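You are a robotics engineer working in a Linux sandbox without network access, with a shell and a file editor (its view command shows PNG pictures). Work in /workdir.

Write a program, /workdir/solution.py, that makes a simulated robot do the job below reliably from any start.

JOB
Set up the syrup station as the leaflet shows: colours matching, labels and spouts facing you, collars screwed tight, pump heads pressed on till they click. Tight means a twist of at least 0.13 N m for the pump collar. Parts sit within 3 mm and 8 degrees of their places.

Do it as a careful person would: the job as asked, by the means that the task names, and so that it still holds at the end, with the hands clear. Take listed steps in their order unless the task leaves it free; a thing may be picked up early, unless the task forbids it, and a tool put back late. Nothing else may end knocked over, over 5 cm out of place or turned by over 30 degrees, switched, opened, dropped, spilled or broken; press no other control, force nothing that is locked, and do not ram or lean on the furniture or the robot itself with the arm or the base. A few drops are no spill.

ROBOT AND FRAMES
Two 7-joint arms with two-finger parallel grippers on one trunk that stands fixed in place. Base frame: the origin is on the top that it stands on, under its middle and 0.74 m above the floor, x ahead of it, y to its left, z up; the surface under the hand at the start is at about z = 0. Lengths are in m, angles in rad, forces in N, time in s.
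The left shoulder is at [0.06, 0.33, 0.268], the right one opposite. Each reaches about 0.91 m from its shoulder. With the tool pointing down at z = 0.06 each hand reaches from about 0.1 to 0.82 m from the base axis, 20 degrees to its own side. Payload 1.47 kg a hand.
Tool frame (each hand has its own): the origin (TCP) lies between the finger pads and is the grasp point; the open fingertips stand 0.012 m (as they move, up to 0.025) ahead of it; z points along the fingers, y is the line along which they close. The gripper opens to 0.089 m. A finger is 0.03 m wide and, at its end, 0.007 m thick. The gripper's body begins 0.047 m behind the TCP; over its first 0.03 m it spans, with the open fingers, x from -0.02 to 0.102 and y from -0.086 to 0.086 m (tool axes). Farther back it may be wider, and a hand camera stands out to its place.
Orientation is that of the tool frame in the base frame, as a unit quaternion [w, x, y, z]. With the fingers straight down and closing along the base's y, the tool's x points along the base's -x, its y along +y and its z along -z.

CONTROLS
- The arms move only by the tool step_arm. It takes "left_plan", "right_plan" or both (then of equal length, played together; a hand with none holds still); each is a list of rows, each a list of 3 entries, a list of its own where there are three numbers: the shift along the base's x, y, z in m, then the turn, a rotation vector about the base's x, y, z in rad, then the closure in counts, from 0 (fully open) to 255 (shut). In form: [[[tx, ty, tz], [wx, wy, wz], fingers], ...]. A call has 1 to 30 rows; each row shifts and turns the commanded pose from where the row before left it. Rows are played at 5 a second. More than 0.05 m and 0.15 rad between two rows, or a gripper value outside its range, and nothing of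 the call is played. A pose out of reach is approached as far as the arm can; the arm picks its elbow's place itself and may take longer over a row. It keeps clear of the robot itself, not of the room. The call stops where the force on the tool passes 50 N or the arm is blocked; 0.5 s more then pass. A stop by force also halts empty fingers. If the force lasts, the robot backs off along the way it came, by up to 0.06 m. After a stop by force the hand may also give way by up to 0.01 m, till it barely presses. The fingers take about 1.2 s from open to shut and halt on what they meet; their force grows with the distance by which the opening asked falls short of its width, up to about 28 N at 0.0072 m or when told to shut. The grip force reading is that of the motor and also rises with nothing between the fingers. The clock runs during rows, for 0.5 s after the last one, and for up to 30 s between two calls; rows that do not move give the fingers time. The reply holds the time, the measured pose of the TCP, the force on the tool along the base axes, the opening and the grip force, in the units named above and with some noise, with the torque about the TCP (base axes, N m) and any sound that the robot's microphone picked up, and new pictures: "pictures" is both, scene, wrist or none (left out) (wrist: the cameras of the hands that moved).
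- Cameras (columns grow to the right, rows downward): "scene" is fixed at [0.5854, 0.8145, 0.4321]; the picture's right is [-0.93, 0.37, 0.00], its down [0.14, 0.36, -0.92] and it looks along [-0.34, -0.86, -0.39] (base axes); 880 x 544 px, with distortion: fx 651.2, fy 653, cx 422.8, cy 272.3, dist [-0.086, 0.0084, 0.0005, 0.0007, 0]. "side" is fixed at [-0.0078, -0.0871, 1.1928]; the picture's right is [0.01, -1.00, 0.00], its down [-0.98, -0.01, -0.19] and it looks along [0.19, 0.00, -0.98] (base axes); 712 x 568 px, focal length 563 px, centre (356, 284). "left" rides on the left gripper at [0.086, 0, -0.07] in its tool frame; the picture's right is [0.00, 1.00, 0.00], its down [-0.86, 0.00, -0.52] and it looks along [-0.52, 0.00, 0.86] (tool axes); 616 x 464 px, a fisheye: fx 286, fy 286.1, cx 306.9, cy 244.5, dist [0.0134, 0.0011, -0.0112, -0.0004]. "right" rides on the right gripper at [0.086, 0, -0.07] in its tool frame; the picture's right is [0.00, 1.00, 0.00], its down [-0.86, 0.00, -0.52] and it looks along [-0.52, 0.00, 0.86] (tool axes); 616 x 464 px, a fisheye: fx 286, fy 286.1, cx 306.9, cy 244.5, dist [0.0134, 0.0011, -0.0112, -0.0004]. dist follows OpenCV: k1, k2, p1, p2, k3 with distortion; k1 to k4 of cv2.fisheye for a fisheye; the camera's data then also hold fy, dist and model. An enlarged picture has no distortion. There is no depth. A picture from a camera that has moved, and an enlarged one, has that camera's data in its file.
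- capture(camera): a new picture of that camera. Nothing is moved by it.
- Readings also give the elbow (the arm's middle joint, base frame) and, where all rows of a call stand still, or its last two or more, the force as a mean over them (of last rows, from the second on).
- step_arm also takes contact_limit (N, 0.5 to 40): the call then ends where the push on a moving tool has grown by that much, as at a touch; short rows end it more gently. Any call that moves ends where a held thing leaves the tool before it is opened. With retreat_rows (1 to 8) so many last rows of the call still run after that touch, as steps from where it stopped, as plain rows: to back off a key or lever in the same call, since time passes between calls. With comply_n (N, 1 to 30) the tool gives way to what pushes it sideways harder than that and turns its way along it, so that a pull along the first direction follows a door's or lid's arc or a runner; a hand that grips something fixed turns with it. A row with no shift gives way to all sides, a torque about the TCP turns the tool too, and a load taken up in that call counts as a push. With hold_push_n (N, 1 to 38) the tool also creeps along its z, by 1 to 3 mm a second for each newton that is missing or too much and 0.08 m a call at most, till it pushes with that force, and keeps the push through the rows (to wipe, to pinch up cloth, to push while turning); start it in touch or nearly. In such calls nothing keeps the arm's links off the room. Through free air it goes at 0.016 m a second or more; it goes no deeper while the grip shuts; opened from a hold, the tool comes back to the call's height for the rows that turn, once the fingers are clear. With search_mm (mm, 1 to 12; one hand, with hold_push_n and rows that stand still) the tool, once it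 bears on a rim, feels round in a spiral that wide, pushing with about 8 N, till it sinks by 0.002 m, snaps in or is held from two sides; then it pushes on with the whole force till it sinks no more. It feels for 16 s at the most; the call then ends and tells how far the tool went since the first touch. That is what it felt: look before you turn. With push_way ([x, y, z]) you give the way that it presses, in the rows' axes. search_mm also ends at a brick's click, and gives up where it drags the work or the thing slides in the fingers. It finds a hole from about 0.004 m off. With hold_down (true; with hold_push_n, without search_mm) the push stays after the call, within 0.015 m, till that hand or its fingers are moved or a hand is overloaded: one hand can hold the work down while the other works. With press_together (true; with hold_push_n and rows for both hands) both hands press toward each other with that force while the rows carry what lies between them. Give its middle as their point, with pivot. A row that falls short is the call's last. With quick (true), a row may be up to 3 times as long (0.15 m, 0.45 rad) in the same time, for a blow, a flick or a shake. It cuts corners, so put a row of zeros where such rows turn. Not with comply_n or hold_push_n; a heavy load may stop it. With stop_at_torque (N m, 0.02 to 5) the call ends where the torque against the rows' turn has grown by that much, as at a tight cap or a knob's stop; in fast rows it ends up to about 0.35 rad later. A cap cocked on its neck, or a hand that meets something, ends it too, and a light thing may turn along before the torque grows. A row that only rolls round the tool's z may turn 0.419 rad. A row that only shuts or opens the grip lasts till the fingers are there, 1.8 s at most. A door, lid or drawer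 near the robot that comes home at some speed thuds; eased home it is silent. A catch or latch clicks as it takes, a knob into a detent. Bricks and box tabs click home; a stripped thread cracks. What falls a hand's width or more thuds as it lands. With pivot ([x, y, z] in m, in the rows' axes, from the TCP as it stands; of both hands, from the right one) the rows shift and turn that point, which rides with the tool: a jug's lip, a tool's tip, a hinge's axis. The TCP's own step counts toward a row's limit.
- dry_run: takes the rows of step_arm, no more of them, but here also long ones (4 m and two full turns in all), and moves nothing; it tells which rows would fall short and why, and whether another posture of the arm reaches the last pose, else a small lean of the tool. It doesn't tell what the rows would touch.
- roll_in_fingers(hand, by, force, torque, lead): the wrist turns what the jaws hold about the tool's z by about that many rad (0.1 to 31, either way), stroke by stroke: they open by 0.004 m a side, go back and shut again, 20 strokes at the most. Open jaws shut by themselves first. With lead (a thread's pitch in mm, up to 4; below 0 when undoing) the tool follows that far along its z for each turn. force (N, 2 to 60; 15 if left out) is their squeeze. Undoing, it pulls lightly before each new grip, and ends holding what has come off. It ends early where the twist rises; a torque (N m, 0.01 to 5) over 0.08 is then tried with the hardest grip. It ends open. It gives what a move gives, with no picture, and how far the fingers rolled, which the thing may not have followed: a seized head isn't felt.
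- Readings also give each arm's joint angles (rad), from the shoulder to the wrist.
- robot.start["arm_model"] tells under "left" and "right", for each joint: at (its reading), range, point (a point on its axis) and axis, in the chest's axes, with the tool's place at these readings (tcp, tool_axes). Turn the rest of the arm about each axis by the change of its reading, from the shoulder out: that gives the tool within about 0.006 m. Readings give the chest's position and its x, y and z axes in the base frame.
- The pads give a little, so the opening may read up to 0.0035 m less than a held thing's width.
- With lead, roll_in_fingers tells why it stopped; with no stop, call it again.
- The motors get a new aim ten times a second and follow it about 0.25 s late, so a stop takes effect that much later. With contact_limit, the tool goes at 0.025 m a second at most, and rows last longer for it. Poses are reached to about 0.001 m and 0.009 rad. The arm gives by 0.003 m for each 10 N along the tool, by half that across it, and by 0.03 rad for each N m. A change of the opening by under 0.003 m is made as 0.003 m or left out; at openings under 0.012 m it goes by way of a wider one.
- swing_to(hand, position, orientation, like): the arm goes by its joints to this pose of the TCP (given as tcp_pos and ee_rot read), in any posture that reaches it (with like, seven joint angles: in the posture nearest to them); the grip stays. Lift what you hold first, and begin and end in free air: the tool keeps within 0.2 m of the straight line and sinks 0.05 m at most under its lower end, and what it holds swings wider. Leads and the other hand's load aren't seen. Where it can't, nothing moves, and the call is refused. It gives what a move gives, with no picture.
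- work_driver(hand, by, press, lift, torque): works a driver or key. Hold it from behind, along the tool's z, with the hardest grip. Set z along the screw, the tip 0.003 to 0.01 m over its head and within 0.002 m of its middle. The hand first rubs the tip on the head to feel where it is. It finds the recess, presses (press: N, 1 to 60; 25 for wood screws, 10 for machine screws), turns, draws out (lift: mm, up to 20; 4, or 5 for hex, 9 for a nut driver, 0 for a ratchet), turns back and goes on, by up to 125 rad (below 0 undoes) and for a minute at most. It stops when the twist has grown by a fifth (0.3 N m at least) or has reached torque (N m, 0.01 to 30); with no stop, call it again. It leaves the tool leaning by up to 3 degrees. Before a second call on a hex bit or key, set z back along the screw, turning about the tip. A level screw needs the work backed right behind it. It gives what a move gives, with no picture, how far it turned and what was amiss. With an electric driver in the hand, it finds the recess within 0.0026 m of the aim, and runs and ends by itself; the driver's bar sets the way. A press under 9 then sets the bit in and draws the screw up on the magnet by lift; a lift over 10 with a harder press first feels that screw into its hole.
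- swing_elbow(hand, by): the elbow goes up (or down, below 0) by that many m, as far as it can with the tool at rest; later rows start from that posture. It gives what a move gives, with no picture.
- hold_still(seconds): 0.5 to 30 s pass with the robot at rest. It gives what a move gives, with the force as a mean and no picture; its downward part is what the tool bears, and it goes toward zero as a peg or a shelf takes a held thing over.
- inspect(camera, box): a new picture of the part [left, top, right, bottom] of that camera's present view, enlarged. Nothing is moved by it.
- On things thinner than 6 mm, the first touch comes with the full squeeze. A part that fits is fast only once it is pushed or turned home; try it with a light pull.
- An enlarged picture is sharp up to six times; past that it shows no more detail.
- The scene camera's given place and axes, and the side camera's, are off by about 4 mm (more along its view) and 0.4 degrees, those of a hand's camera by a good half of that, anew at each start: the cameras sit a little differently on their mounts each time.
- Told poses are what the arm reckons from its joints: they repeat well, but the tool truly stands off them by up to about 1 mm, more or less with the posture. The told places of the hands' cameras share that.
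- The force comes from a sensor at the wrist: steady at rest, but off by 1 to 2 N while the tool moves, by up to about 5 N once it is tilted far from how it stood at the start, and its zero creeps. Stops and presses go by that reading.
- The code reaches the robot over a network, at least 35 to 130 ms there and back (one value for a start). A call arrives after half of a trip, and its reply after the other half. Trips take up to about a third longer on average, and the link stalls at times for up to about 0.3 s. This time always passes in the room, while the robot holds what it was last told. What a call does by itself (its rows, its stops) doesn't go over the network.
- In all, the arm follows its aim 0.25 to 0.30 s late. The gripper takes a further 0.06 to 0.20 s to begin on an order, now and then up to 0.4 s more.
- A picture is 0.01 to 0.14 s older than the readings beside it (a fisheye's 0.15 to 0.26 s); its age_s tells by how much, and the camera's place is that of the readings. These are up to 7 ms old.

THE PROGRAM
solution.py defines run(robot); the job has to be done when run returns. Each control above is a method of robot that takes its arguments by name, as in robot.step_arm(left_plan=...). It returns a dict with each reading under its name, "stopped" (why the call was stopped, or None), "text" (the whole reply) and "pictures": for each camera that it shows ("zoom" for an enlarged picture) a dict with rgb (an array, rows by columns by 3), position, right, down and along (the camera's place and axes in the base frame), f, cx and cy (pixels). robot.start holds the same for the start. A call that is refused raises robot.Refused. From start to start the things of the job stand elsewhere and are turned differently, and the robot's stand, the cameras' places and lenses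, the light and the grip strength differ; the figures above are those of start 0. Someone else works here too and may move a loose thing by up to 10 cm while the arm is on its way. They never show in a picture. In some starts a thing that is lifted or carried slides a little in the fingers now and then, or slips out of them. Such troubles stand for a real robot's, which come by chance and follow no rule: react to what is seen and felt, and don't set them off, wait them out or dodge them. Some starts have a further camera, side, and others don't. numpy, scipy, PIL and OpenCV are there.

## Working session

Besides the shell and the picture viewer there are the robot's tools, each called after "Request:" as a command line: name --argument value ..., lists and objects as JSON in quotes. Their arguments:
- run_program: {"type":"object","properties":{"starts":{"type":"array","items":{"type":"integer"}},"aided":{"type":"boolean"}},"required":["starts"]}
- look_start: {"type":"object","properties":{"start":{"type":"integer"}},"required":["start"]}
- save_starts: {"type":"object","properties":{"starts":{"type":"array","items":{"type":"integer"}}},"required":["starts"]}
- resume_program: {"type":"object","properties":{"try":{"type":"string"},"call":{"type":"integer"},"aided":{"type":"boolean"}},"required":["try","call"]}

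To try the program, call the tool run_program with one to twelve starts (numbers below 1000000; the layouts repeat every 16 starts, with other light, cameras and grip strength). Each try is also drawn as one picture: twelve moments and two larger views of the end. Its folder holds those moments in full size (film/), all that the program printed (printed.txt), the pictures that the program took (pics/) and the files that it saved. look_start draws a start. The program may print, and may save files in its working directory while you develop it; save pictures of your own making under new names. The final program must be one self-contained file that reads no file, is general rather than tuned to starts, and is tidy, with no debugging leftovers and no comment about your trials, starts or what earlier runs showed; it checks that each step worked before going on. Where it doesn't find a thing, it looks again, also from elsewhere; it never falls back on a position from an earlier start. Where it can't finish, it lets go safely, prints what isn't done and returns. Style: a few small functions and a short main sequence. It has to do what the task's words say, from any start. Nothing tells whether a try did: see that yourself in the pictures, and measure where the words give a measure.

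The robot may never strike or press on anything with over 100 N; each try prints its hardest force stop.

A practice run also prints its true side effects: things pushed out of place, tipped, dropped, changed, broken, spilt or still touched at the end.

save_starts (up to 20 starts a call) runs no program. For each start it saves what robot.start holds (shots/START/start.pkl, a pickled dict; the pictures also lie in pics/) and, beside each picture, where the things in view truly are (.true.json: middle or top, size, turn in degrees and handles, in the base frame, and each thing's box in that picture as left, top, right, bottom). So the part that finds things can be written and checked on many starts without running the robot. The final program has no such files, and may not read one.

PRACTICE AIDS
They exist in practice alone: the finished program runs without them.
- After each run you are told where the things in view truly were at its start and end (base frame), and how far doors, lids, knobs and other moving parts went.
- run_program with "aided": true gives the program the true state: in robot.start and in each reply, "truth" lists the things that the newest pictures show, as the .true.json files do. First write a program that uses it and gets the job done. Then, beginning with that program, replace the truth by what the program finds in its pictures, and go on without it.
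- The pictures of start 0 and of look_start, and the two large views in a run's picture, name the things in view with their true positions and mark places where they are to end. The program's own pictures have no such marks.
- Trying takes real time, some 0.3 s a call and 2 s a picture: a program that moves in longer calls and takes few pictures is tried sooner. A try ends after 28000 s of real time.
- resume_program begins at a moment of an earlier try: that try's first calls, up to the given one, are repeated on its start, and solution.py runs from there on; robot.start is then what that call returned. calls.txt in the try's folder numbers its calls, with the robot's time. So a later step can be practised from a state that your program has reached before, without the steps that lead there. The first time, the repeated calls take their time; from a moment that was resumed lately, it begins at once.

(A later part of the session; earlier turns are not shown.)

```bash
. /workdir/dev/env; cd /workdir; cat src/4_view.py src/5_scene.py
```

```text
# ---------------------------------------------------------------- pictures

def camera_pose(picture):
    T = np.eye(4)
    T[:3] = np.array([picture[key] for key in ("right", "down", "along", "position")]).T
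    return T


class View:
    """A picture of a hand's camera, the camera's pose, and the solids that block its sight."""

    def __init__(self, picture, camera, blinds, mount=None):
        self.picture, self.camera, self.blinds, self.tones = picture, camera, blinds, {}
        self.mount = camera if mount is None else mount
        self.eye = camera[:3, 3]
        self.size = np.array(picture["rgb"].shape[1::-1])

    def project(self, points):
        lens, local = self.picture, (points - self.eye) @ self.camera[:3, :3]
        if lens.get("model") == "fisheye":
            reach = np.hypot(local[..., :1], local[..., 1:2]) + 1e-9
            angle = np.arctan2(reach, local[..., 2:])
            flat = local[..., :2] / reach * angle * np.polyval([*lens["dist"][::-1], 1], np.minimum(angle, 1.2) ** 2)
        else:
            flat = local[..., :2] / np.maximum(local[..., 2:], 1e-3)
        return flat * [lens["f"], lens.get("fy", lens["f"])] + [lens["cx"], lens["cy"]]

    def shows(self, points, others=()):
        """Which points lie inside the picture with nothing known in front of them."""
        pixels, rays = self.project(points), (points - self.eye) / norm(points - self.eye, axis=-1, keepdims=True)
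        seen = ((pixels > 3) & (pixels < self.size - 3)).all(-1) & (rays @ self.mount[:3, 2] > 0.52)
        for solid in [*self.blinds, *others]:
            centre = solid.frame[:3, 3] - self.eye
            near = seen & ((rays @ centre) ** 2 > centre @ centre - solid.half @ solid.half)
            if near.any():
                seen[near] = ~solid.hides(points[near], self.eye)
        return seen

    @cached_property
    def rgb(self):
        return cv2.GaussianBlur(self.picture["rgb"].astype(np.float32), (0, 0), 0.8)

    def tone(self, name):
        if name not in self.tones:
            self.tones[name] = likeness(self.rgb, name)
        return self.tones[name]


def likeness(rgb, tone):
    """How much each pixel looks like this tone; 0.3 and more above the surroundings is a clear likeness."""
    red, green, blue = np.moveaxis(np.log(rgb + 8), 2, 0)
    warm, sallow = red - green - 0.18, green - blue - 0.19
    if tone == "cool":
        return 2 * np.clip(blue - red, -0.6, 0)
    hues = {"red": warm - sallow, "green": np.minimum(-warm, sallow - warm), "yellow": sallow - 2 * np.abs(warm)}
    coloured = np.clip(np.max(list(hues.values()), 0) - 0.15, 0, 0.3)
    if tone == "wood":
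        return np.clip(2.5 * (warm + sallow), 0, 0.7) * (1 - coloured / 0.3)
    if tone == "dark":
        return -np.maximum(red, green) - 2 * coloured
    return 1.5 * blue - 0.5 * red if tone == "white" else np.clip(hues[tone] - 0.1, 0, 0.6)


def sample(image, pixels):
    return cv2.remap(image, (pixels - 0.5).astype(np.float32), None, cv2.INTER_LINEAR, borderMode=cv2.BORDER_REPLICATE)


def spots(scene, view, thing, rest):
    """Poses on the table at which the picture has the tone and shape of a thing that rests this way, the best first."""
    solids, skin = [solid.moved(rest) for solid in SHAPES[thing.kind]], apply(rest, skin_of(thing.kind))
    size, height = norm(skin[:, :2], axis=1).max(), skin[:, 2].max()
    cell = np.clip(size / 20, 0.003, 0.01)
    square = lambda half: np.stack(np.meshgrid(*[cell * np.arange(-int(half / cell), int(half / cell) + 1)] * 2, 0), -1)[:, :, 0]
    table, patch = square(0.5) + view.eye * [1, 1, 0], square(size + 5 * cell)
    table[..., 2] = scene.ground(thing, table)
    layers, tone, others = {}, view.tone("dark" if thing.kind == "grate" else thing.tone), scene.cover(thing)
    for level in (0.1 * height, 0.8 * height):
        points = table + [0, 0, level]
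        seen = view.shows(points, others) & (norm(table - view.eye, axis=2) < 0.66 + size)
        layers[level] = np.float32(np.dstack([seen * sample(tone, view.project(points)), seen]))
    yaws, contrasts = np.arange(0, 2 * np.pi / (SYMMETRY.get(thing.kind, 1) if upright(rest) else 1) - 0.1, 0.2), []
    for yaw in yaws:
        gaps = {level: gap(apply(pose(z=level, yaw=-yaw), patch), solids) / cell for level in layers}
        means = []
        for low, high in ((-np.inf, 0.3), (1, 4)):
            kernels = {level: np.float32((low < gaps[level]) & (gaps[level] < high)) for level in layers}
            sums = sum(cv2.filter2D(layers[level], -1, kernels[level], borderType=cv2.BORDER_CONSTANT) for level in layers)
            shown = sums[..., 1] / sum(kernel.sum() for kernel in kernels.values())
            means.append((sums[..., 0] / (sums[..., 1] + 1e-3), shown))
        (inside, shown), (around, shown_around) = means
        contrasts.append((inside - around) * (shown > 0.6) * (shown_around > 0.35) * np.sqrt(np.abs(shown)))
    best, turn = np.max(contrasts, 0), np.argmax(contrasts, 0)
    peaks = np.argwhere((best == maximum_filter(best, int(min(size, 0.035) / cell) + 5)) & (best > 0.05))
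    return [pose(*table[i, j], yaws[turn[i, j]]) @ rest for i, j in sorted(peaks, key=lambda peak: -best[tuple(peak)])]


def trace(polygon, eye, spacing):
    """Points round a closed polygon, evenly spaced as seen from the eye, and its direction at each."""
    sides, rays = np.roll(polygon, -1, 0) - polygon, polygon - eye
    lengths = norm(np.cross(sides, rays), axis=1) / norm(rays, axis=1) + 1e-12
    stops = np.arange(spacing / 2, lengths.sum(), spacing)
    side = np.searchsorted(np.cumsum(lengths), stops)
    ways = sides[side] / lengths[side, None]
    return polygon[side] + ways * (stops - np.cumsum(lengths)[side] + lengths[side])[:, None], ways


def outline(view, kind, T, others):
    """Points on the lines that a thing at pose T shows, their pixels and normals, and how much each counts without the tone."""
    solids = [solid.moved(T) for solid in SHAPES[kind]]
    spacing = max(norm(solids[0].half) / 30, 0.001)
    flatten = lambda points: (local := (points - view.eye) @ view.camera[:3, :3])[:, :2] / np.maximum(local[:, 2:], 0.01)
    clouds = [solid.corners() for solid in solids[:OUTLINED[kind]]]
    hulls = [ConvexHull(flatten(cloud), qhull_options="QJ") for cloud in clouds]
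    lines = []
    for cloud, hull in zip(clouds, hulls):
        points, ways = trace(cloud[hull.vertices], view.eye, spacing)
        free = view.shows(points, solids[OUTLINED[kind]:] if kind == "bottle" else ())
        for other in hulls:
            free &= other is hull or (np.c_[flatten(points), free] @ other.equations.T).max(1) > -1e-4
        lines.append((points[free], ways[free], np.full(free.sum(), float(kind == "pump"))))
    for rim in RIMS.get(kind, ()):
        points, ways = trace(rim.moved(T).ring(*rim.profile[-1])[::-1], view.eye, spacing)
        free = view.shows(points + 0.001 * (up := (T @ rim.at)[:3, 2]), solids) & ((view.eye - points) @ up > 0)
        lines.append((points[free], ways[free], np.full(free.sum(), np.inf if hulls else 0.4)))
    points, ways, credit = (np.concatenate(column) for column in zip(*lines))
    seen = view.shows(points, others)
    pixels = view.project(points[seen])
    normals = (view.project((points + 1e-4 * ways)[seen]) - pixels)[:, ::-1] * [1, -1]
    return apply(inverse(T), points[seen]), pixels, normals / (norm(normals, axis=1, keepdims=True) + 1e-12), credit[seen]


def edge_strength(view, tone, pixels, normals, credit, span):
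    """How clear an edge, with the tone on its inner side, lies at each half pixel across the outline."""
    probes = pixels[:, None] + np.arange(-span - 3, span + 3.1, 0.5)[:, None] * normals[:, None]
    rgb, tone = sample(view.rgb, probes), sample(view.tone(tone), probes)
    change = norm(rgb[:, 8:-4] - rgb[:, 4:-8], axis=2) / (norm(rgb[:, 8:-4] + rgb[:, 4:-8], axis=2) / 2 + 20)
    return np.sqrt(change) * np.clip(credit[:, None] + (tone[:, :-12] - tone[:, 12:]) / 0.25, 0, 1)


def search(strength, slopes, scale):
    """The step that brings the most points onto edges, by rounds of ever closer random guesses."""
    random, middle = np.random.default_rng(0), strength.shape[1] // 2
    steps = np.zeros((1, len(slopes)))
    for size in np.geomspace(1, 0.04, 6):
        steps = random.choice(steps, 1500) + scale * size * random.normal(size=(1500, len(slopes)))
        blurred = gaussian_filter(np.clip(strength - 0.15, 0, 0.25), (0, 1 + size * middle / 12))
        score = blurred[np.arange(len(blurred)), np.clip(middle + 2 * steps @ slopes, 0, 2 * middle).round().astype(int)].mean(1)
        steps = steps[np.argsort(0.004 * (steps ** 2).sum(1) - score / (score.max() + 1e-9))[:30]]
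    return steps[0]


def nearest_edges(strength):
    """The offset (pixels) of the edge that each point most likely belongs to, and how clear that edge is."""
    offsets, rows = (np.arange(strength.shape[1]) - strength.shape[1] // 2) / 2, np.arange(len(strength))
    peaks = (strength >= maximum_filter(strength, (1, 5))) * strength
    best = (peaks * np.exp(-(offsets / offsets[-1]) ** 2))[:, 1:-1].argmax(1) + 1
    before, at, after = (strength[rows, best + k] for k in (-1, 0, 1))
    shift = np.clip((after - before) / (2 * at - before - after + 1e-6), -1, 1) / 4
    return offsets[best] + shift, np.clip((peaks[rows, best] - 0.15) / 0.15, 0, 1)


def fit(views, thing, start, freedom, others=(), pivot=None, slop=np.zeros(6)):
    """Moves a thing from its start pose till its outline lies on the pictures' edges.

    freedom is the scatter of its pose along and about the pivot's axes, slop that of the camera on its mount.
    Gives the pose, the share of its outline in view that was found, and the correction of the mount.
    """
    pivot = pose(*start[:3, 3]) if pivot is None else pivot
    scatter, state = np.r_[freedom, slop], np.zeros(12)
    near = max(1.0, 0.0007 * views[0].picture["f"] / norm(start[:3, 3] - views[0].eye))

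    def posed(state, view):
        shift = view.mount @ inverse(nudge((state * scatter)[6:])) @ inverse(view.mount)
        return shift @ pivot @ nudge((state * scatter)[:6]) @ inverse(pivot) @ start

    def across(view):
        points, pixels, normals, credit = outline(view, thing.kind, posed(state, view), others)
        moved = np.array([view.project(apply(posed(state + 1e-3 * unit, view), points)) for unit in np.eye(12)])
        return pixels, normals, credit, ((moved - pixels) * normals).sum(2) / 1e-3, points

    for scale, tolerance in ((1, 0), (0.25, 0), (0, 1.5 * near), (0, near), (0, 0.7 * near)):
        lines = [across(view) for view in views]
        slopes = np.hstack([line[3] for line in lines])
        if slopes.shape[1] < 12:
            return start, 0.0, np.eye(4)
        span = np.ceil(3 * scale * norm(slopes, axis=0).max() + 2 * tolerance + 1)
        strength = np.vstack([edge_strength(view, thing.tone, *line[:3], span) for view, line in zip(views, lines) if len(line[0])])
        if scale:
            state += search(strength, slopes, scale)
            continue
        (offsets, clear), step = nearest_edges(strength), np.zeros(12)
        for _ in range(4):
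            weights = clear / (1 + ((offsets - step @ slopes) / tolerance) ** 2) ** 2 / tolerance ** 2 / 4
            step = np.linalg.solve(slopes * weights @ slopes.T + np.eye(12), slopes * weights @ offsets - state)
        state += step
    ends = tray_ends(thing.kind, np.vstack([line[4] for line in lines])).any(0)  # these tell where it lies lengthwise
    share = np.average(clear * (np.abs(offsets - step @ slopes) < near), weights=1 + 3 * ends)
    return pivot @ nudge((state * scatter)[:6]) @ inverse(pivot) @ start, share, nudge((state * scatter)[6:])


# ---------------------------------------------------------------- the room and the ways through it

TABLE = block(2000, 2000, -200, 0)
WALLS = [Solid((430, -2000, 0), (900, 2000, 2000)), Solid((-1400, -2000, 0), (-900, 2000, 2000)),
         Solid((-2000, 870, 0), (900, 1400, 2000)), Solid((-2000, -1400, 0), (900, -870, 2000))]
WORK_AREA = Solid((-370, -600, -1000), (330, 600, 1000))
VIEW_HEIGHT = 0.36
CHANCE = np.random.default_rng(0)
BERTH = 25  # the extra room (mm) that one arm gives to the links of the other


class Scene:
    """What is known of the room: the two arms and the things of the job."""

    def __init__(self, robot):
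        self.robot = robot
        self.arms = [Arm(robot, side) for side in SHOULDERS]
        self.rack, self.stand, self.leaflet = Thing("rack"), Thing("stand"), Thing("leaflet")
        pan = Thing("pan", self.rack, RECESS)
        self.grate = Thing("grate", pan, pose(z=0.004))
        bottles = [Thing("bottle", self.rack, pocket, colour) for pocket, colour in zip(POCKETS, COLOURS)]
        self.pumps = [Thing("pump", bottle, pose(z=0.122)) for bottle in bottles]
        collars = [Thing("collar", pump, pose(z=-0.011)) for pump in self.pumps]
        heads = [Thing("head", pump, pose(z=0.0275), colour) for pump, colour in zip(self.pumps, COLOURS)]
        self.steps = [[pan], [self.grate], bottles, self.pumps, collars, heads]
        self.things = [self.rack, self.stand, self.leaflet, *bottles, self.grate, pan, *self.pumps, *heads, *collars]
        self.active = min(self.arms, key=lambda arm: abs(arm.tool[1, 3]))
        self.tried, self.parked = [], {}

    def other(self, arm):
        return self.arms[arm is self.arms[0]]

    def holder(self, thing):
        return next((arm for arm in self.arms if arm.load is thing), None)

    def update(self, thing, T):
        """Notes where a thing is. What stands in it goes along."""
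        shift = None if thing.pose is None else T @ inverse(thing.pose)
        thing.pose, thing.found = T, True
        for rider in self.things:
            if rider.base is thing and rider.placed:
                self.update(rider, shift @ rider.pose)
        if thing is self.rack and shift is None:
            self.parked = {self.other(arm): arm.body(berths(self, arm)[0], BERTH) for arm in self.arms}
        if thing is self.stand:
            for pump, holder in zip(self.pumps, HOLDERS):
                if shift is None or pump.found and upright(pump.pose) and not pump.placed and not self.holder(pump):
                    self.update(pump, T @ holder if shift is None else shift @ pump.pose)

    def doubt(self, thing):
        """Notes that a thing is not where it was thought to be. If it has its place in the rack, that may have moved."""
        (self.rack if thing.placed else thing).found = False

    def solids(self, but=()):
        return [solid for thing in self.things if thing.found and thing not in but for solid in thing.solids()]

    def cover(self, *but):
        """The solids that may hide a thing."""
        return [solid for solid in self.solids(but) if solid.frame[2, 3] > 0.006]

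    def ground(self, thing, points):
        """The height at which a thing would lie at these points: a small part may be on the stand, or have fallen on the rack."""
        supports = self.stand.solids()[:1]
        if thing.upset:
            supports = self.stand.solids()[:2] + self.rack.solids() + (self.grate.solids() if self.grate.placed else [])
        tops = [solid.bounds[1, 2] * (solid.distance(points * [1, 1, 0] + solid.frame[:3, 3] * [0, 0, 1]) < 0.003)
                for solid in supports if thing.kind in (*ROUND, "head")]
        return np.max([0 * points[..., 2], *tops], 0)

    def fixtures(self):
        """The table, the robot's trunk, and the bounds that the arms keep within: narrow ones till the rack is found."""
        frames = [pose(0.2, y) for y in (-0.25, 0.25)] if self.rack.pose is None else [self.rack.pose]
        return [TABLE, *BARRED, *MAST, *PLUGS, *(wall.moved(frame) for frame in frames for wall in WALLS)]

    def partner(self, arm, margin=0):
        """The solids of the other arm as it stands."""
        return self.other(arm).body(self.other(arm).joints, margin)

    def free_height(self):
        """The height above which nothing on the table is in the way, apart from the leaflet."""
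        tops = [thing.skin()[:, 2].max() for thing in self.things if thing.placed]
        return max([0.14, *tops]) + 0.025


def sag(load):
    """How far a load's end may hang down between the jaws."""
    return 0.04 if load and load.kind in TRAYS else 0


def outer_skin(arm):
    """Points on the hand and on what it holds, in the tool frame."""
    held = [apply(arm.grasp, skin_of(arm.load.kind))] if arm.load else []
    return np.vstack([hand_skin(round(arm.width, 3))] + held)


def waypoints(arm, goal, count=500):
    """Postures to pass through on the way to the goal: raised, drawn in and rolled by chance, with the load upright."""
    seeds = arm.joints + np.clip(CHANCE.uniform(-0.4, 1.4, (count, 1)), 0, 1) * (goal - arm.joints)
    seeds[:, 6] = CHANCE.choice([*np.linspace(-2.6, 2.6, 12), *[arm.joints[6], goal[6]] * 8], count)
    tools = arm.forward(seeds)[0]
    held, last = (arm.grasp, arm.forward(goal[None])[0][0] @ arm.grasp) if arm.load else (np.eye(4), UNDER)
    tools[:, :3, :3] = Rotation.from_rotvec(np.cross((tools @ held)[:, :3, 2], last[:3, 2])).as_matrix() @ tools[:, :3, :3]
    reach = tools[:, :2, 3] - SHOULDERS[arm.side]
    radius = 0.17 + 0.6 * CHANCE.random((count, 1)) ** 2
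    tools[:, :2, 3] -= reach * np.maximum(0, 1 - radius / norm(reach, axis=1, keepdims=True))
    tools[:, 2, 3] = CHANCE.uniform(0.22, 0.64, count)
    joints, slack = arm.solve(tools, seeds)
    return joints[slack > 0.1]


def subdivide(start, end, step):
    return np.linspace(start, end, int(np.abs((end - start) * [1, 1, 1, 1, 1, 1, 0.4]).max() / step) + 2)[1:]


def free_postures(scene, arm, goal):
    """A test of which rows of joint angles keep clear of everything and tip no bottle, as far as the ends of the way do."""
    level = scene.free_height() + sag(arm.load) - 0.025 if scene.leaflet.found else 0.27
    obstacles = [block(2000, 2000, 0, 1000 * level), *scene.fixtures(), *scene.solids([arm.load]), *scene.partner(arm, BERTH)]
    skin, ends = outer_skin(arm)[::3], np.array([arm.joints, goal])
    here, there = arm.gaps(ends, skin, obstacles)
    there[1:] = np.maximum(there[1:], 0.005)
    margins = np.minimum(np.minimum(here, there), 0.025) - 0.005
    lean = lambda joints: (arm.forward(joints)[0] @ arm.grasp)[:, 2, 2] if arm.load and arm.load.kind == "bottle" else np.ones(1)
    lowest = lean(ends).min() - 0.07
    return lambda joints: (arm.gaps(joints, skin, obstacles) > margins).all(1) & (lean(joints) > lowest)


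def routes(arm, goal, free):
    """Lists of joint angles that lead to the goal by free stretches, the shortest first."""
    def passable(start, end):
        samples = subdivide(start, end, 0.04)
        return all(free(part).all() for part in (samples[::-8], samples))

    if not free(goal[None]).all():
        return
    if passable(arm.joints, goal):
        yield [arm.joints, goal]
    stops = waypoints(arm, goal)
    stops = np.vstack([arm.joints, goal, stops[free(stops)]])
    lengths = norm((stops[:, None] - stops) * [3, 3, 1, 3, 1, 1, 1], axis=2) ** 1.3 + 4
    lengths[0, 1] = np.inf
    known = cache(lambda a, b: passable(stops[a], stops[b]))
    for _ in range(1200):
        before, way = dijkstra(lengths, indices=0, return_predecessors=True)[1], [1]
        if before[1] < 0:
            return
        while way[0]:
            way.insert(0, before[way[0]])
        if not (blocked := [edge for edge in pairwise(way) if not known(*edge)]):
            yield stops[way]
        for a, b in blocked or pairwise(way):
            lengths[a, b] = lengths[b, a] = np.inf
            lengths[a] += 0.3
            lengths[:, b] += 0.3


def travel(scene, arm, goal):
    """Takes the arm through free air to these joint angles. Tells whether it found a way."""
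    for refusals in range(3):
        way = next(islice(routes(arm, goal, free_postures(scene, arm, goal)), refusals, None), None)
        if way is None:
            break
        with suppress(scene.robot.Refused):
            for joints in np.vstack([subdivide(start, end, 1.3) for start, end in pairwise(way)]):
                arm.swing(joints)
            return True
    return False


def berths(scene, arm):
    """Joint angles that hold the hand high and out of the way, the furthest turned aside first."""
    postures = np.array([[-angle, 0.2, 0, 0.75, 0, 2.2, roll] for angle in np.radians([165, 130, 90, 60, 30, 0, -30])
                         for roll in sorted((1.9, -1.9), key=lambda roll: abs(roll - arm.joints[6]))])
    return postures[arm.gaps(postures, hand_skin(OPEN)[::5], scene.fixtures()).min(1) > 0.025]


def park(scene, arm):
    if not any(norm(joints - arm.joints) < 0.3 or travel(scene, arm, joints) for joints in berths(scene, arm)):
        raise Failed(f"the {arm.side} arm can't make room")


def take_turn(scene, arm, joints):
    """Parks the other arm and takes this one to these joint angles. Tells whether it found a way."""
    park(scene, scene.other(arm))
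    scene.active = arm
    return travel(scene, arm, joints)
```

```bash
. /workdir/dev/env; cd /workdir; cat src/6_finding.py
```

```text
# ---------------------------------------------------------------- finding things

FLAT = np.array([0.008, 0.008, 0, 0, 0, 0.08])
# Ways in which a part may sit between the jaws: its tilt, its scatter, and how much better it has to suit the picture.
SLIDES = [(0, [0.0015, 0.001, 0.001, 0.003, 0.006, 0.005], 0), (0, [0.004, 0.001, 0.005, 0.003, 0.006, 0.005], 0.05)] + [
    (tilt, [0.004, 0.001, 0.005, 0.01, 0.08, 0.015], 0.1 + 0.1 * abs(tilt)) for tilt in (0, 0.25, -0.25, 0.5, -0.5)]
MOUNT_SLOP = np.array([0.002, 0.002, 0.004, 0.005, 0.005, 0.005])
# The share of a thing's outline that has to be found.
SURE = {"pan": 0.6, "grate": 0.62, "bottle": 0.56, "pump": 0.68, "collar": 0.66, "head": 0.6}
REVERSED = [pose(yaw=np.pi)]
LOOKALIKES = {"rack": REVERSED, "stand": REVERSED, "grate": [pose(y=0.014), pose(y=-0.014)],
              "bottle": [pose(yaw=np.pi / 6), pose(yaw=-np.pi / 6)]}
SPOUT = np.linspace([-0.018, 0, 0.02], [-0.048, 0, 0.02], 10)
SPOUT_TURNS = np.array([pose(yaw=yaw) for yaw in np.arange(14) * np.pi / 7])
SWEEP = np.vstack([*apply(SPOUT_TURNS, SPOUT), skin_of("head")])
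PALM = Solid((-29, -54, -150), (25, 54, -47))
LABEL = np.array([[(-0.0285, y, z) for y in np.linspace(-0.015, 0.015, 11)] for z in np.arange(0.02, 0.09, 0.001)])
STRIPS = np.array([[(x, y, 0.01) for y in np.linspace(-0.1, 0.1, 41)] for x in (-0.012, -0.004, 0.004, 0.012, -0.05, -0.04, 0.04, 0.05)])
CELLS = np.array(list(product(np.arange(-0.14, 0.8, 0.04), np.arange(-0.86, 0.87, 0.04), [0.02])))


def photograph(scene, arm):
    arm.settle()
    picture = scene.robot.capture(camera=arm.side)["pictures"][arm.side]
    hand = [solid.grown(1.5) for solid in hand_solids(arm.width)[:7]] + [PALM]
    blinds = [solid.moved(arm.tool) for solid in hand] + arm.links(arm.joints)[:-7] + scene.partner(arm)
    return View(picture, camera_pose(picture) @ arm.mount_error, MAST + COLUMNS + blinds)


def enlarge(scene, arm, view, points):
    """The part of the view round these points, enlarged where that helps."""
    pixels = np.clip(view.project(points), 0, view.size)
    middle, half = (pixels.min(0) + pixels.max(0)) / 2, max(0.55 * np.ptp(pixels, axis=0).max() + 14, 45)
    if half > 190:
        return view
    box = np.clip(np.r_[middle - half, middle + half], 0, np.tile(view.size, 2)).astype(int)
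    picture = scene.robot.inspect(camera=arm.side, box=box.tolist())["pictures"]["zoom"]
    return View(picture, view.camera @ inverse(camera_pose(view.picture)) @ camera_pose(picture), view.blinds, view.camera)


def readings(scene, thing, T):
    """The poses that a thing which seems to be at T may have: resting there, turned another way, or the other way up."""
    if thing.placed or thing is scene.leaflet or thing.is_seat(T) or thing.kind == "pump" and upright(T):
        return [T]
    rest = rest_of(thing.kind, T).pose
    spot = T @ inverse(rest)
    spot = pose(*spot[:2, 3], scene.ground(thing, spot[:3, 3]), heading(spot))
    flips = [other.pose for other in RESTS[thing.kind] if other.pose is not rest and lying(other.pose) == lying(rest)]
    shifts = [np.eye(4), *(REVERSED if lying(rest) else LOOKALIKES.get(thing.kind, ()))]
    unsure = thing.kind == "head" or thing.upset and thing.kind not in TRAYS
    return [spot @ shift @ way for way in [rest, *flips * unsure] for shift in shifts]


def match(scene, view, thing, T, freedom=FLAT):
    """The pose near T at which a resting thing suits the picture best, and the share of its outline found there."""
    fits = [fit([view], thing, start, freedom, scene.cover(thing))[:2] for start in readings(scene, thing, T)]
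    return max(fits, key=lambda result: result[1] + 0.06 * (thing.found and result is fits[0]))


def trace_spout(scene, view, head, T, share):
    """Tries a head's spout all round: its disc suits the picture whichever way that points."""
    starts = [start for start in T @ SPOUT_TURNS if view.shows(apply(start, SPOUT), scene.cover(head)).mean() > 0.7]
    fits = [fit([view], head, start, FLAT * [0.3, 0.3, 0, 0, 0, 1.5], scene.cover(head))[:2] for start in starts]
    return max([(T, share)] + [result for result in fits if result[1] > max(share + 0.05, 0.65)], key=lambda result: result[1])


def locate(scene, arm, view, thing, T, freedom=FLAT, bar=0):
    """Measures a thing near the pose T in an enlarged picture. Tells whether it is there."""
    view = enlarge(scene, arm, view, apply(T, SWEEP if thing.kind == "head" else skin_of(thing.kind)))
    T, share = match(scene, view, thing, T, freedom)
    if thing.kind == "head" and 0.35 < share < 0.85 and not lying(T):
        T, share = trace_spout(scene, view, thing, T, share)
    if there := share > max(SURE.get(thing.kind, 0.5) * (0.8 if thing.found else 1), bar):
        scene.update(thing, T)
        thing.share = share
    return there


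def guesses(scene, view, thing):
    """Poses that are worth a closer look for a missing thing."""
    if thing is scene.leaflet:
        wide = np.array([0.03, 0.04, 0, 0, 0, 0.1])
        return [match(scene, view, thing, scene.rack.pose @ pose(0.29, y), wide)[0] for y in (0, -0.09, 0.09)]
    poses = [] if thing.pose is None else [thing.pose]
    if thing.setbacks and thing.base.found:
        poses.append(thing.loose())
    rests = [rest.pose for rest in RESTS[thing.kind] if upright(rest.pose) or thing.upset and lying(rest.pose)]
    if thing.kind == "pump":
        poses, rests = poses + [scene.stand.pose @ holder for holder in HOLDERS if scene.stand.found], rests[1:]
    area = [] if thing is scene.rack else [WORK_AREA.moved(scene.rack.pose)]
    for rest in rests:
        poses += [T for T in spots(scene, view, thing, rest) if not area or gap(T[:3, 3], area) < 0][:4]
    return poses


def is_dark(view, T):
    """Whether a tray at pose T is darker than what lies beside it, as the grate is and the pan is not."""
    darkness = sample(view.tone("dark"), view.project(apply(T, STRIPS)))
    return np.median(darkness[:4]) > np.median(darkness[4:]) + 0.2


def in_sight(scene, view, thing, T):
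    """How much of a thing at pose T the view shows, if no other thing is known to be there."""
    if thing.kind in TRAYS and is_dark(view, T) != (thing.kind == "grate"):
        return 0
    holders = thing.bases() if thing.is_seat(T) else [scene.stand] if thing.kind == "pump" else []
    riders = [other for other in scene.things if other.placed and thing in other.bases()]
    skin, others = apply(T, skin_of(thing.kind)), scene.cover(thing, *holders, *riders, *scene.pumps * (thing is scene.stand))
    shown = view.shows(skin, others)
    whole = thing.kind not in TRAYS or max(shown[end].mean() for end in tray_ends(thing.kind, skin_of(thing.kind))) > 0.7
    return shown.mean() * (whole and gap(skin, MAST + COLUMNS + others).min() > -0.004)


def look_for(scene, arm, view, thing):
    """Searches one picture for a missing thing."""
    matches = [match(scene, view, thing, guess) for guess in guesses(scene, view, thing)]
    for T, share in sorted(matches, key=lambda result: -result[1])[:4]:
        if share > 0.4 and in_sight(scene, view, thing, T) > 0.6 and locate(scene, arm, view, thing, T):
            thing.placed, thing.faces = thing.is_seat(thing.pose), dict.fromkeys(FACES * (thing.kind == "bottle"), 0)
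            return


def suspects(bottle):
    """The turns of those faces of a bottle that may still bear its label, the likeliest first."""
    ranked = sorted(bottle.faces, key=lambda turn: -bottle.faces[turn])
    return [turn for turn in ranked if bottle.faces[turn] > bottle.faces[ranked[0]] - 0.25]


def readable(scene, view, bottle):
    """Those suspects among a bottle's faces that the view shows well."""
    faces = {turn: bottle.pose @ pose(yaw=turn) for turn in suspects(bottle)}
    return [turn for turn, face in faces.items()
            if -(ray := view.eye - apply(face, LABEL[40])[5]) @ face[:3, 0] > 0.27 * norm(ray)
            and view.shows(apply(face, LABEL[15::10, ::2]), scene.cover(bottle)).mean() > 0.85]


def label_contrast(view, bottle, turn):
    """How much whiter the label's two bands are on a bottle's face than the colour below and between them."""
    rows = sample(view.tone("white") - view.tone(bottle.tone), view.project(apply(bottle.pose @ pose(yaw=turn), LABEL)))
    return max(min(np.percentile(rows[k + 10:k + 24], 30), np.percentile(rows[k + 43:k + 54], 30))
               - max(rows[k:k + 5].mean(), np.percentile(rows[k + 26:k + 41], 25)) for k in range(0, 16, 2))


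def take_label(bottle):
    """Turns a bottle's frame to the face that most likely bears its label."""
    bottle.pose, bottle.faces = bottle.pose @ pose(yaw=suspects(bottle)[0]), {}


def read_label(scene, arm, view, bottle):
    """Weighs the faces that the view shows, till only one is left."""
    if shown := readable(scene, view, bottle):
        view = enlarge(scene, arm, view, bottle.skin())
    for turn in shown:
        bottle.faces[turn] += label_contrast(view, bottle, turn) - 0.4
    if len(suspects(bottle)) == 1:
        take_label(bottle)


def unread(scene, things):
    return [thing for thing in things if thing.found and thing.faces and upright(thing.pose) and not scene.holder(thing)]


def scan(scene, arm, view, things):
    """Searches one picture for the missing things, for a better measure of the roughly known ones, and for labels."""
    for thing in things:
        if not thing.found and (scene.rack.found or thing is scene.rack):
            look_for(scene, arm, view, thing)
        elif thing.found and thing.share < 0.75 and not thing.placed and thing.kind != "pump" and not scene.holder(thing):
            if norm(thing.pose[:3, 3] - view.eye) < 0.6 and in_sight(scene, view, thing, thing.pose) > 0.9:
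                locate(scene, arm, view, thing, thing.pose, bar=thing.share)
    for bottle in unread(scene, things):
        read_label(scene, arm, view, bottle)


@cache
def viewpoints(arm):
    """Joint angles from which this hand can look over the table, and the views that it would have."""
    tools = np.array([downward(x, y, VIEW_HEIGHT, yaw) for x, y, yaw in product(
        np.arange(-0.1, 0.6, 0.12), np.arange(-0.66, 0.67, 0.12), np.arange(8) * np.pi / 4)])
    joints, slack = arm.solve(tools, arm.posture(tools, 0))
    blinds = [MAST + COLUMNS + [solid.moved(tool) for solid in hand_solids(OPEN)[:-2]] + arm.links(angles)[:-7]
              for tool, angles in zip(tools[slack > 0.25], joints[slack > 0.25])]
    return joints[slack > 0.25], [View(arm.lens, tool @ arm.mount, blind) for tool, blind in zip(tools[slack > 0.25], blinds)]


def choose_view(scene, arms, worth, used):
    """Takes one of the arms to the viewpoint, not yet used, whose view is worth most."""
    options = []
    for arm in arms:
        joints, views = viewpoints(arm)
        room = arm.gaps(joints, outer_skin(arm)[::5], scene.fixtures() + scene.solids([arm.load]) + scene.parked.get(arm, [])).min(1)
        options += [(worth(view) * (1 if arm is scene.active else 0.7), arm, angles, view)
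                    for angles, view, free in zip(joints, views, room > 0.04) if free and view not in used]
    for _, arm, angles, view in sorted(options, key=lambda option: -option[0])[:12]:
        used.append(view)
        if take_turn(scene, arm, angles):
            return
    raise Failed("there is no way to a place to look from")


def sought(scene, things):
    """How much each cell of the table is worth looking at for these things: most where they were last seen."""
    weights = np.zeros(len(CELLS))
    area = block(200, 400, -1000, 1000, at=pose(0.3)) if scene.rack.pose is None else WORK_AREA.moved(scene.rack.pose)
    for thing in things:
        if not thing.found:
            near = scene.rack.pose @ pose(0.29) if thing is scene.leaflet and scene.rack.found else thing.pose
            weights += 0.002 + (0 if near is None else 0.02 * (norm(CELLS[:, :2] - near[:2, 3], axis=1) < 0.15))
    return weights * (area.distance(CELLS) < 0)


def survey(scene, things, used):
    """Looks from a dozen places at most, till the things are found and the bottles' labels read."""
    interest = np.ones(len(CELLS))
    for _ in range(12):
        if all(thing.found for thing in things) and not unread(scene, things):
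            return
        view = photograph(scene, scene.active)
        scan(scene, scene.active, view, things)
        cover, bottles = scene.cover(), unread(scene, things)
        covered = lambda view: view.shows(CELLS, cover) * np.clip(3.5 - 5 * norm(CELLS - view.eye, axis=1), 0, 1)
        interest *= 1 - 0.85 * covered(view)
        weights = interest * sought(scene, things)
        if bottles or weights.any():
            choose_view(scene, scene.arms, lambda view: covered(view) @ weights + sum(
                len(readable(scene, view, bottle)) / len(suspects(bottle)) * (0.8 - norm(bottle.pose[:3, 3] - view.eye))
                for bottle in bottles), used)
    for bottle in unread(scene, things):
        take_label(bottle)


def find(scene, things):
    """Searches the table for those of the things that are missing, several times over if need be."""
    used = []
    for attempt in range(4):
        survey(scene, things, used)
        if not (missing := [thing for thing in things if not thing.found]):
            return
        print("Looking again for: " + ", ".join(map(str, missing)))
        for thing in things:  # it may have fallen over, or one thing may have been taken for another
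            thing.upset, thing.share = thing.upset or thing in missing, 0
            thing.found &= attempt != 1 or thing.placed or thing.base is None or bool(scene.holder(thing))
    raise Stuck("not found: " + ", ".join(map(str, missing)))


def calibrate(scene, arm):
    """Measures how a hand's camera sits on its mount, from pictures of the rack taken from three sides."""
    rack, views, used = scene.rack, [], []
    for count in range(6):
        choose_view(scene, [arm], lambda view: 3 + view.shows(rack.skin()[::9]).mean() - norm(view.eye - rack.pose[:3, 3]) - sum(
            0.5 * max(view.mount[:3, 0] @ earlier.mount[:3, 0] + 0.3, 0) for earlier in views), used)
        wide = photograph(scene, arm)
        views.append(enlarge(scene, arm, wide, rack.skin()))
        scan(scene, arm, wide, [scene.leaflet, scene.stand])
        T, share, error = fit(views[-3:], rack, rack.pose, FLAT, scene.cover(rack), slop=MOUNT_SLOP)
        if count >= 2 and share > 0.6:
            arm.mount_error, rack.share, scene.stand.share = error, share, 0
            return scene.update(rack, T)
    rack.found = False
    raise Failed(f"the {arm.side} camera can't be set by the rack")


def review(scene, arm, view):
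    """Checks that the loose things round the hand are still where they were."""
    for thing in scene.things:
        loose = thing.found and not thing.placed and thing is not arm.load and thing.kind not in ("pump", "leaflet")
        if loose and norm(thing.skin()[:, :2] - arm.tool[:2, 3], axis=1).min() < 0.15:
            if view.shows(thing.skin(), scene.cover(thing)).mean() > 0.6:
                thing.found = (fit([view], thing, thing.pose, FLAT / 3, scene.cover(thing))[1] > 0.5
                               or locate(scene, arm, view, thing, thing.pose))
    if missing := [str(thing) for thing in scene.things if not thing.found]:
        raise Failed("no longer in its place: " + ", ".join(missing))


def measure_load(scene, arm, view):
    """Measures how the held part sits: as it was last seen, as it was taken, or slid from there. Tells whether it showed."""
    thing, pads = arm.load, pose(z=fingertip(arm.width) - 0.006)
    view, best, best_share = enlarge(scene, arm, view, thing.skin()), None, 0.35
    ways = [(pads @ pose(pitch=tilt) @ inverse(pads) @ arm.first_grasp, *rest) for tilt, *rest in SLIDES]
    for grasp, scatter, handicap in ways[:None if thing.kind in TRAYS else 3] + [(arm.grasp, SLIDES[0][1], 0.04)]:
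        if best_share + handicap < 1:
            scatter = np.multiply(scatter, [1, 1, 1, 1, 1, 8 if thing.kind == "head" else 1])
            T, share, _ = fit([view], thing, arm.tool @ grasp, scatter, scene.cover(thing), arm.tool @ pads)
            if share - handicap > best_share:
                best, best_share = T, share - handicap
    if best is not None:
        thing.pose, arm.grasp = best, inverse(arm.tool) @ best
    return best is not None
```

```bash
. /workdir/dev/env; cd /workdir; cat src/7_plan.py src/9_main.py
```

```text
# ---------------------------------------------------------------- choosing an arm, a grip and a way down

TOPS = {"pan": 0.004, "grate": 0.02, "head": 0.0275}  # where the shut fingertips meet a part's middle
ENTRY = {"pan": 0.002, "grate": 0.002, "bottle": 0.032, "pump": 0.088, "collar": 0.044, "head": 0.002}
PITCHES = (0, 0.25, -0.25, 0.4, -0.4, 0.55, -0.55, 0.7, -0.7)
SHIFTS = np.array([(0, 0, 0)] + [(reach * np.cos(angle), reach * np.sin(angle), 0)
                                 for reach in (0.05, 0.11) for angle in np.arange(8) * np.pi / 4])
SWIVELS = np.array([0, 0.5, -0.5, 1, -1])
DETOUR = 6  # the cost of setting a part down on its way

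Way = namedtuple("Way", "cost arm at grip depth hover joints")
NO_WAY = Way(np.inf, *[None] * 6)


def cheapest(ways):
    return min(ways, key=lambda way: way.cost, default=NO_WAY)


def grips(hold, pitches=PITCHES, frame=np.eye(4)):
    """Tool poses for a hold in the part's frame, each with its cost, the plainest first."""
    options = []
    for pitch, (ahead, aside), yaw in product(pitches, hold.places, np.radians(hold.yaws)):
        pads = pose(yaw=yaw) @ downward(ahead, aside, hold.tips + 0.008 * np.cos(pitch) + 0.015 * abs(np.sin(pitch)), 0, pitch)
        cost = (12 if ahead else 2.5) * abs(pitch) + 12 * abs(ahead) + (ahead > 0)
        options.append((cost, frame @ pads @ pose(z=0.008 - fingertip(hold.width))))
    return sorted(options, key=lambda option: option[0])


def approach(scene, arm, thing, at, grip, widths, depth, carry=True):
    """The best way down to a grip on a thing at a pose: from free air to depth above it, then straight down."""
    tool, part = at @ grip, apply(at, skin_of(thing.kind))
    repeats = sum(np.exp(-norm((tool - T)[:3] * [0.5, 0.5, 0.5, 12]) ** 2) for used, T in scene.tried if used is arm)
    if repeats > 2.5 or norm(tool[:2, 3] - SHOULDERS[arm.side]) > 0.88:
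        return NO_WAY
    nest = [] if misfit(at, thing.goal(), 0.025, np.pi) else thing.bases()
    hand = np.vstack([hand_skin(width) for width in widths])
    strangers = scene.fixtures() + scene.parked[arm] + scene.solids([thing, *nest])
    obstacles = strangers + [solid for base in nest for solid in base.solids()]
    own = [solid.moved(at) for solid in SHAPES[thing.kind]]
    if gaps(apply(tool, hand)[None], obstacles).min() < 0.002:
        return NO_WAY
    if arm.load is not thing and gap(apply(tool, hand_skin(max(widths))), own).min() < 0.001:
        return NO_WAY

    lift = max(scene.free_height() + sag(thing) - min(part[:, 2].min(), tool[2, 3] - 0.025), depth)
    paths = np.tile(tool, (len(SHIFTS), 5, 1, 1))
    paths[..., :3, 3] += np.array([1, 0.67, 0.33, 0, 0])[:, None] * (SHIFTS[:, None] + [0, 0, lift - depth])
    paths[:, :4, 2, 3] += depth
    seeds = np.vstack([arm.posture(paths[:, 0], swivel) for swivel in SWIVELS])
    hovers, slack = arm.solve(np.tile(paths[:, 0], (len(SWIVELS), 1, 1)), seeds)
    lows, low_slack = arm.solve(np.tile(tool, (len(SWIVELS), 1, 1)), hovers[::len(SHIFTS)])
    lows, slack = lows.repeat(len(SHIFTS), 0), np.minimum(slack, low_slack.repeat(len(SHIFTS)))
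    costs = (3 * np.maximum(0.5 - slack, 0) + 0.08 * np.abs(lows[:, 6]) + 0.5 * np.abs(hovers[:, 2])
             + 5 * np.tile(norm(SHIFTS, axis=1), len(SWIVELS)) + 1.5 * repeats)
    costs[(slack < 0.05) | (np.abs(hovers - lows).max(1) > 1.5)] = np.inf

    bearing = gaps(part[None], obstacles)[0] < 0.003
    bearing[0] = bearing[len(strangers):] = True
    best = NO_WAY
    for index in np.argsort(costs)[:30]:
        if costs[index] >= best.cost:
            break
        path = paths[index % len(SHIFTS)]
        room = np.minimum(gaps(apply(path, hand), obstacles), arm.link_gaps(np.linspace(hovers[index], lows[index], 5), obstacles))
        carried = gaps(apply(path[:4] @ inverse(tool), part), obstacles).min(0)
        carried[1:1 + len(BARRED)] += 0.02  # a part may come nearer to a column than a hand
        carried[len(strangers):] += 0.02 * thing.placed
        room = np.minimum(room.min(0), carried if carry else FAR)
        cost = costs[index] + 2 * norm(np.maximum(1 - room[~bearing] / 0.02, 0) ** 2)
        if room.min() > 0.002 and cost < best.cost:
            best = Way(cost, arm, at, grip, depth, path[0], hovers[index])
    return best


def way_in(scene, arm, thing, grip):
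    """The best way to bring a part to its place, with this grip on it."""
    hold, depth = HOLDS[thing.kind], 0.025 + ENTRY[thing.kind]
    seats = (raised(thing.goal(), hold.spare) @ turn for turn in turns(thing.kind))
    return cheapest(approach(scene, arm, thing, seat, grip, (hold.width, hold.release), depth) for seat in seats)


def counter_grip(kind, grip, width):
    """The plainest usual grip on a part that keeps clear of a hand which already has this grip on it, if there is one."""
    hold, giver = HOLDS[kind], [solid.moved(grip) for solid in hand_solids(width)]
    taker = np.vstack([hand_skin(hold.width), hand_skin(hold.opening)])
    return next((T for _, T in grips(hold, [0]) if gap(apply(T, taker), giver).min() > 0.002), None)


def onward_cost(scene, arm, thing, rest, grip):
    """What it costs to bring a part to its place from this grip: by way of the other hand if it is not upright."""
    if not upright(rest.pose):
        arm, grip = scene.other(arm), counter_grip(thing.kind, grip, rest.hold.width)
    cost = np.inf if grip is None else way_in(scene, arm, thing, grip).cost
    return cost if cost < np.inf else DETOUR + 10 * (thing.kind == "pump")


def way_to_pick(scene, thing, at):
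    """The best way to pick a part up from a pose, counting what it then costs to bring it to its place."""
    rest, best, onward = rest_of(thing.kind, at), NO_WAY, {}
    hold, depth = rest.hold, 0.1 if thing.kind == "pump" and upright(at) else 0.035
    for (cost, grip), arm in product(grips(hold, frame=inverse(rest.pose)), scene.arms):
        if cost >= best.cost:
            break
        way = approach(scene, arm, thing, at, grip, (hold.width, hold.opening), depth)
        cost += way.cost + (0 if arm is scene.active else 0.2)
        if cost < best.cost:
            key = arm, min(tuple((turn @ grip).round(3).flat) for turn in turns(thing.kind))
            onward[key] = onward.get(key) or onward_cost(scene, arm, thing, rest, grip)
            best = cheapest([best, way._replace(cost=cost + onward[key])])
    return best


def way_to_work(scene, thing, hold):
    """The best way to come straight down on a part, without lifting it."""
    options = grips(hold, [0], inverse(rest_of(thing.kind, thing.pose).pose))
    return cheapest(approach(scene, arm, thing, thing.pose, grip, (hold.width, hold.opening), 0.03, carry=False)
                    for (_, grip), arm in product(options, scene.arms))


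def roomier(scene, thing):
    """A pose nearby to which a part can be slid and where it has more room; in the rack, that is its place."""
    if thing.is_seat(thing.pose):
        return pose(*(thing.goal() - thing.pose)[:3, 3]) @ thing.pose
    skin = thing.skin()
    others = [solid for solid in BARRED + MAST + PLUGS + scene.solids([thing]) if solid.bounds[1, 2] > skin[:, 2].min() + 0.003]
    room = lambda shift: np.sqrt(np.abs(gaps(skin + np.outer([0.3, 0.6, 1], shift)[:, None], others))).sum()
    return pose(*max(SHIFTS[1:9], key=room)) @ thing.pose


def way_to_drag(scene, thing, target):
    """The best way to bring the shut fingertips just over a part and draw it to the target, with the hand leaning if need be."""
    skin, spot = thing.skin(), thing.pose @ inverse(rest_of(thing.kind, thing.pose).pose)
    for leans in ([0], [0.35, -0.35], [0.7, -0.7]):
        options = [inverse(thing.pose) @ downward(x, y, skin[:, 2].max() + 0.006, yaw)
                   @ pose(roll=lean) @ pose(0, -0.01 * lean, -fingertip(0))
                   for (x, y, _), yaw, lean in product((spot[:3, 3], skin.mean(0)), np.arange(12) * np.pi / 6, leans)]
        ways = [approach(scene, arm, thing, thing.pose, grip, [0], 0.03, carry=False) for grip in options for arm in scene.arms]
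        for way in sorted((way for way in ways if way.cost < np.inf), key=lambda way: way.cost):
            if approach(scene, way.arm, thing, target, way.grip, [0], 0.03, carry=False).cost < np.inf:
                return way
    return NO_WAY


def way_to_set_down(scene, arm):
    """A way to put the held part down where it can be taken with a better grip: a pump in the stand, others on the table."""
    thing, (rest, hold), area = arm.load, arm.rest, WORK_AREA.moved(scene.rack.pose)
    places = [pose(x, y, 0, yaw) @ rest for x, y, _ in sorted(CELLS, key=lambda cell: np.hypot(cell[0] - 0.25, cell[1]))
              for yaw in FACES]
    others, depth = TRUNK + scene.solids([thing]), 0.025
    if thing.kind == "pump" and upright(rest):
        places = [scene.stand.pose @ holder @ turn for turn in turns("pump") for holder in HOLDERS]
        others, depth = TRUNK + scene.solids([thing, scene.stand]), depth + ENTRY["pump"]
    free = (at for at in places if area.distance(part := apply(at, skin_of(thing.kind))).max() < -0.045
            and gaps(part[None], others).min() > 0.025)
    ways = (approach(scene, arm, thing, at, inverse(arm.grasp), (hold.width, hold.release), depth) for at in islice(free, 240))
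    best = NO_WAY
    for way in islice((way for way in ways if way.cost < np.inf), 12):
        best = cheapest([best, way._replace(cost=way.cost + min(way_to_pick(scene, thing, way.at).cost, 2 * DETOUR))])
        if best.cost < 3:
            break
    return best


def any_posture(scene, arm, tool):
    """The easiest joint angles that hold the tool at a pose in free air, and their cost."""
    seeds = arm.posture(np.tile(tool, (60, 1, 1)), 0)
    seeds[:, 4:] = np.random.default_rng(0).uniform([-2.5, 0.3, -3], [2.5, 2.5, 3], (60, 3))
    joints, slack = arm.solve(np.tile(tool, (60, 1, 1)), seeds)
    room = arm.gaps(joints, hand_skin(OPEN)[::3], scene.fixtures() + scene.solids([arm.load])).min(1)
    costs = np.where((slack > 0.3) & (room > 0.03), norm(joints[:, [1, 4, 6]], axis=1), np.inf)
    return joints[costs.argmin()], costs.min()


def meeting(scene, giver, grip):
    """Joint angles for both arms at which the other hand stands 0.08 m short of this grip on the giver's load."""
    taker, side, options = scene.other(giver), np.sign(SHOULDERS[giver.side][1]), []
    spins = np.array([nudge([0, 0, 0, *spin]) for spin in CHANCE.uniform(-np.pi, np.pi, (2000, 3))])
    inward = (spins @ inverse(giver.grasp))[:, :3, 2] @ [0.2, -side, -0.6] + (spins @ grip)[:, :3, 2] @ [0.2, side, -0.6]
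    for spin in spins[np.argsort(-inward)[:30]]:
        at = pose(CHANCE.uniform(0.24, 0.38), 0, CHANCE.uniform(0.33, 0.42)) @ spin
        give, cost = any_posture(scene, giver, at @ inverse(giver.grasp))
        take, more = any_posture(scene, taker, at @ grip @ pose(z=-0.08))
        if taker.gaps(take[None], hand_skin(OPEN)[::3], giver.body(give, BERTH)).min() > 0.005:
            options.append((cost + more, give, take))
    cost, give, take = min(options, key=lambda option: option[0], default=(np.inf, None, None))
    if cost == np.inf:
        raise Failed(f"there is no room to turn the {giver.load} over")
    return give, take


# ---------------------------------------------------------------- the job

FINISHES = {"pan": bed_in, "grate": bed_in, "collar": screw, "head": press}


def get_bearings(scene):
    """Finds the rack and sets both hands' cameras by it."""
    for arm in scene.arms:
        arm.move(raised(arm.tool, max(VIEW_HEIGHT - arm.tool[2, 3], 0)))
    waiting = [scene.active, scene.other(scene.active)]
    for _ in range(6):
        with suppress(Failed):
            find(scene, [scene.rack])
            calibrate(scene, waiting[0])
            waiting.pop(0)
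        if not waiting:
            return
    raise Stuck("the cameras can't be set by the rack")


def advance(scene, part):
    """Does the next thing that a part needs: into a hand, the right way up, into its place, fast."""
    find(scene, scene.things)
    if arm := scene.holder(part):
        (put if upright(arm.rest.pose) else hand_over)(scene, arm)
    elif part.kind in TRAYS and part.upset and not part.is_seat(part.pose):
        feel_over(scene, part)
    elif not part.sits():
        (align if part.placed and part.kind == "head" else pick)(scene, part)
    else:
        if part.kind in FINISHES:
            FINISHES[part.kind](scene, part)
        part.done = part.sits()


def do_step(scene, parts):
    """Does one step of the leaflet. A part that gives trouble is tried again after the others."""
    for _ in range(25 * len(parts)):
        part = min(parts, key=lambda part: (part.done, not scene.holder(part), part.setbacks))
        if part.done:
            return
        try:
            advance(scene, part)
        except Failed as trouble:
            print(f"Trying again: {trouble}")
            part.setbacks += 1
        for arm in scene.arms:
            withdraw(arm)
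        if part.done:
            scene.tried.clear()
    raise Stuck(f"the {part} won't go into its place")


def finish(scene):
    """Puts down whatever is still held and takes the hands clear."""
    for arm in scene.arms:
        for _ in range(3):
            with suppress(Failed):
                if arm.load:
                    set_down(scene, arm)
            withdraw(arm)
        if arm.load:
            top = arm.aim
            arm.move(raised(top, -top[2, 3]), 0.002, contact_limit=4)
            let_go(arm, arm.rest.hold.release)
            arm.move(top, 0.01)
    for arm in (scene.active, scene.other(scene.active)):
        with suppress(Failed):
            park(scene, arm)


def run(robot):
    scene = Scene(robot)
    try:
        get_bearings(scene)
        for parts in scene.steps:
            do_step(scene, parts)
    except Stuck as trouble:
        print(f"Stopped: {trouble}")
    finish(scene)
    left = [str(part) for parts in scene.steps for part in parts if not part.done]
    print("Not done: " + ", ".join(left) if left else "The syrup station is set up.")
```

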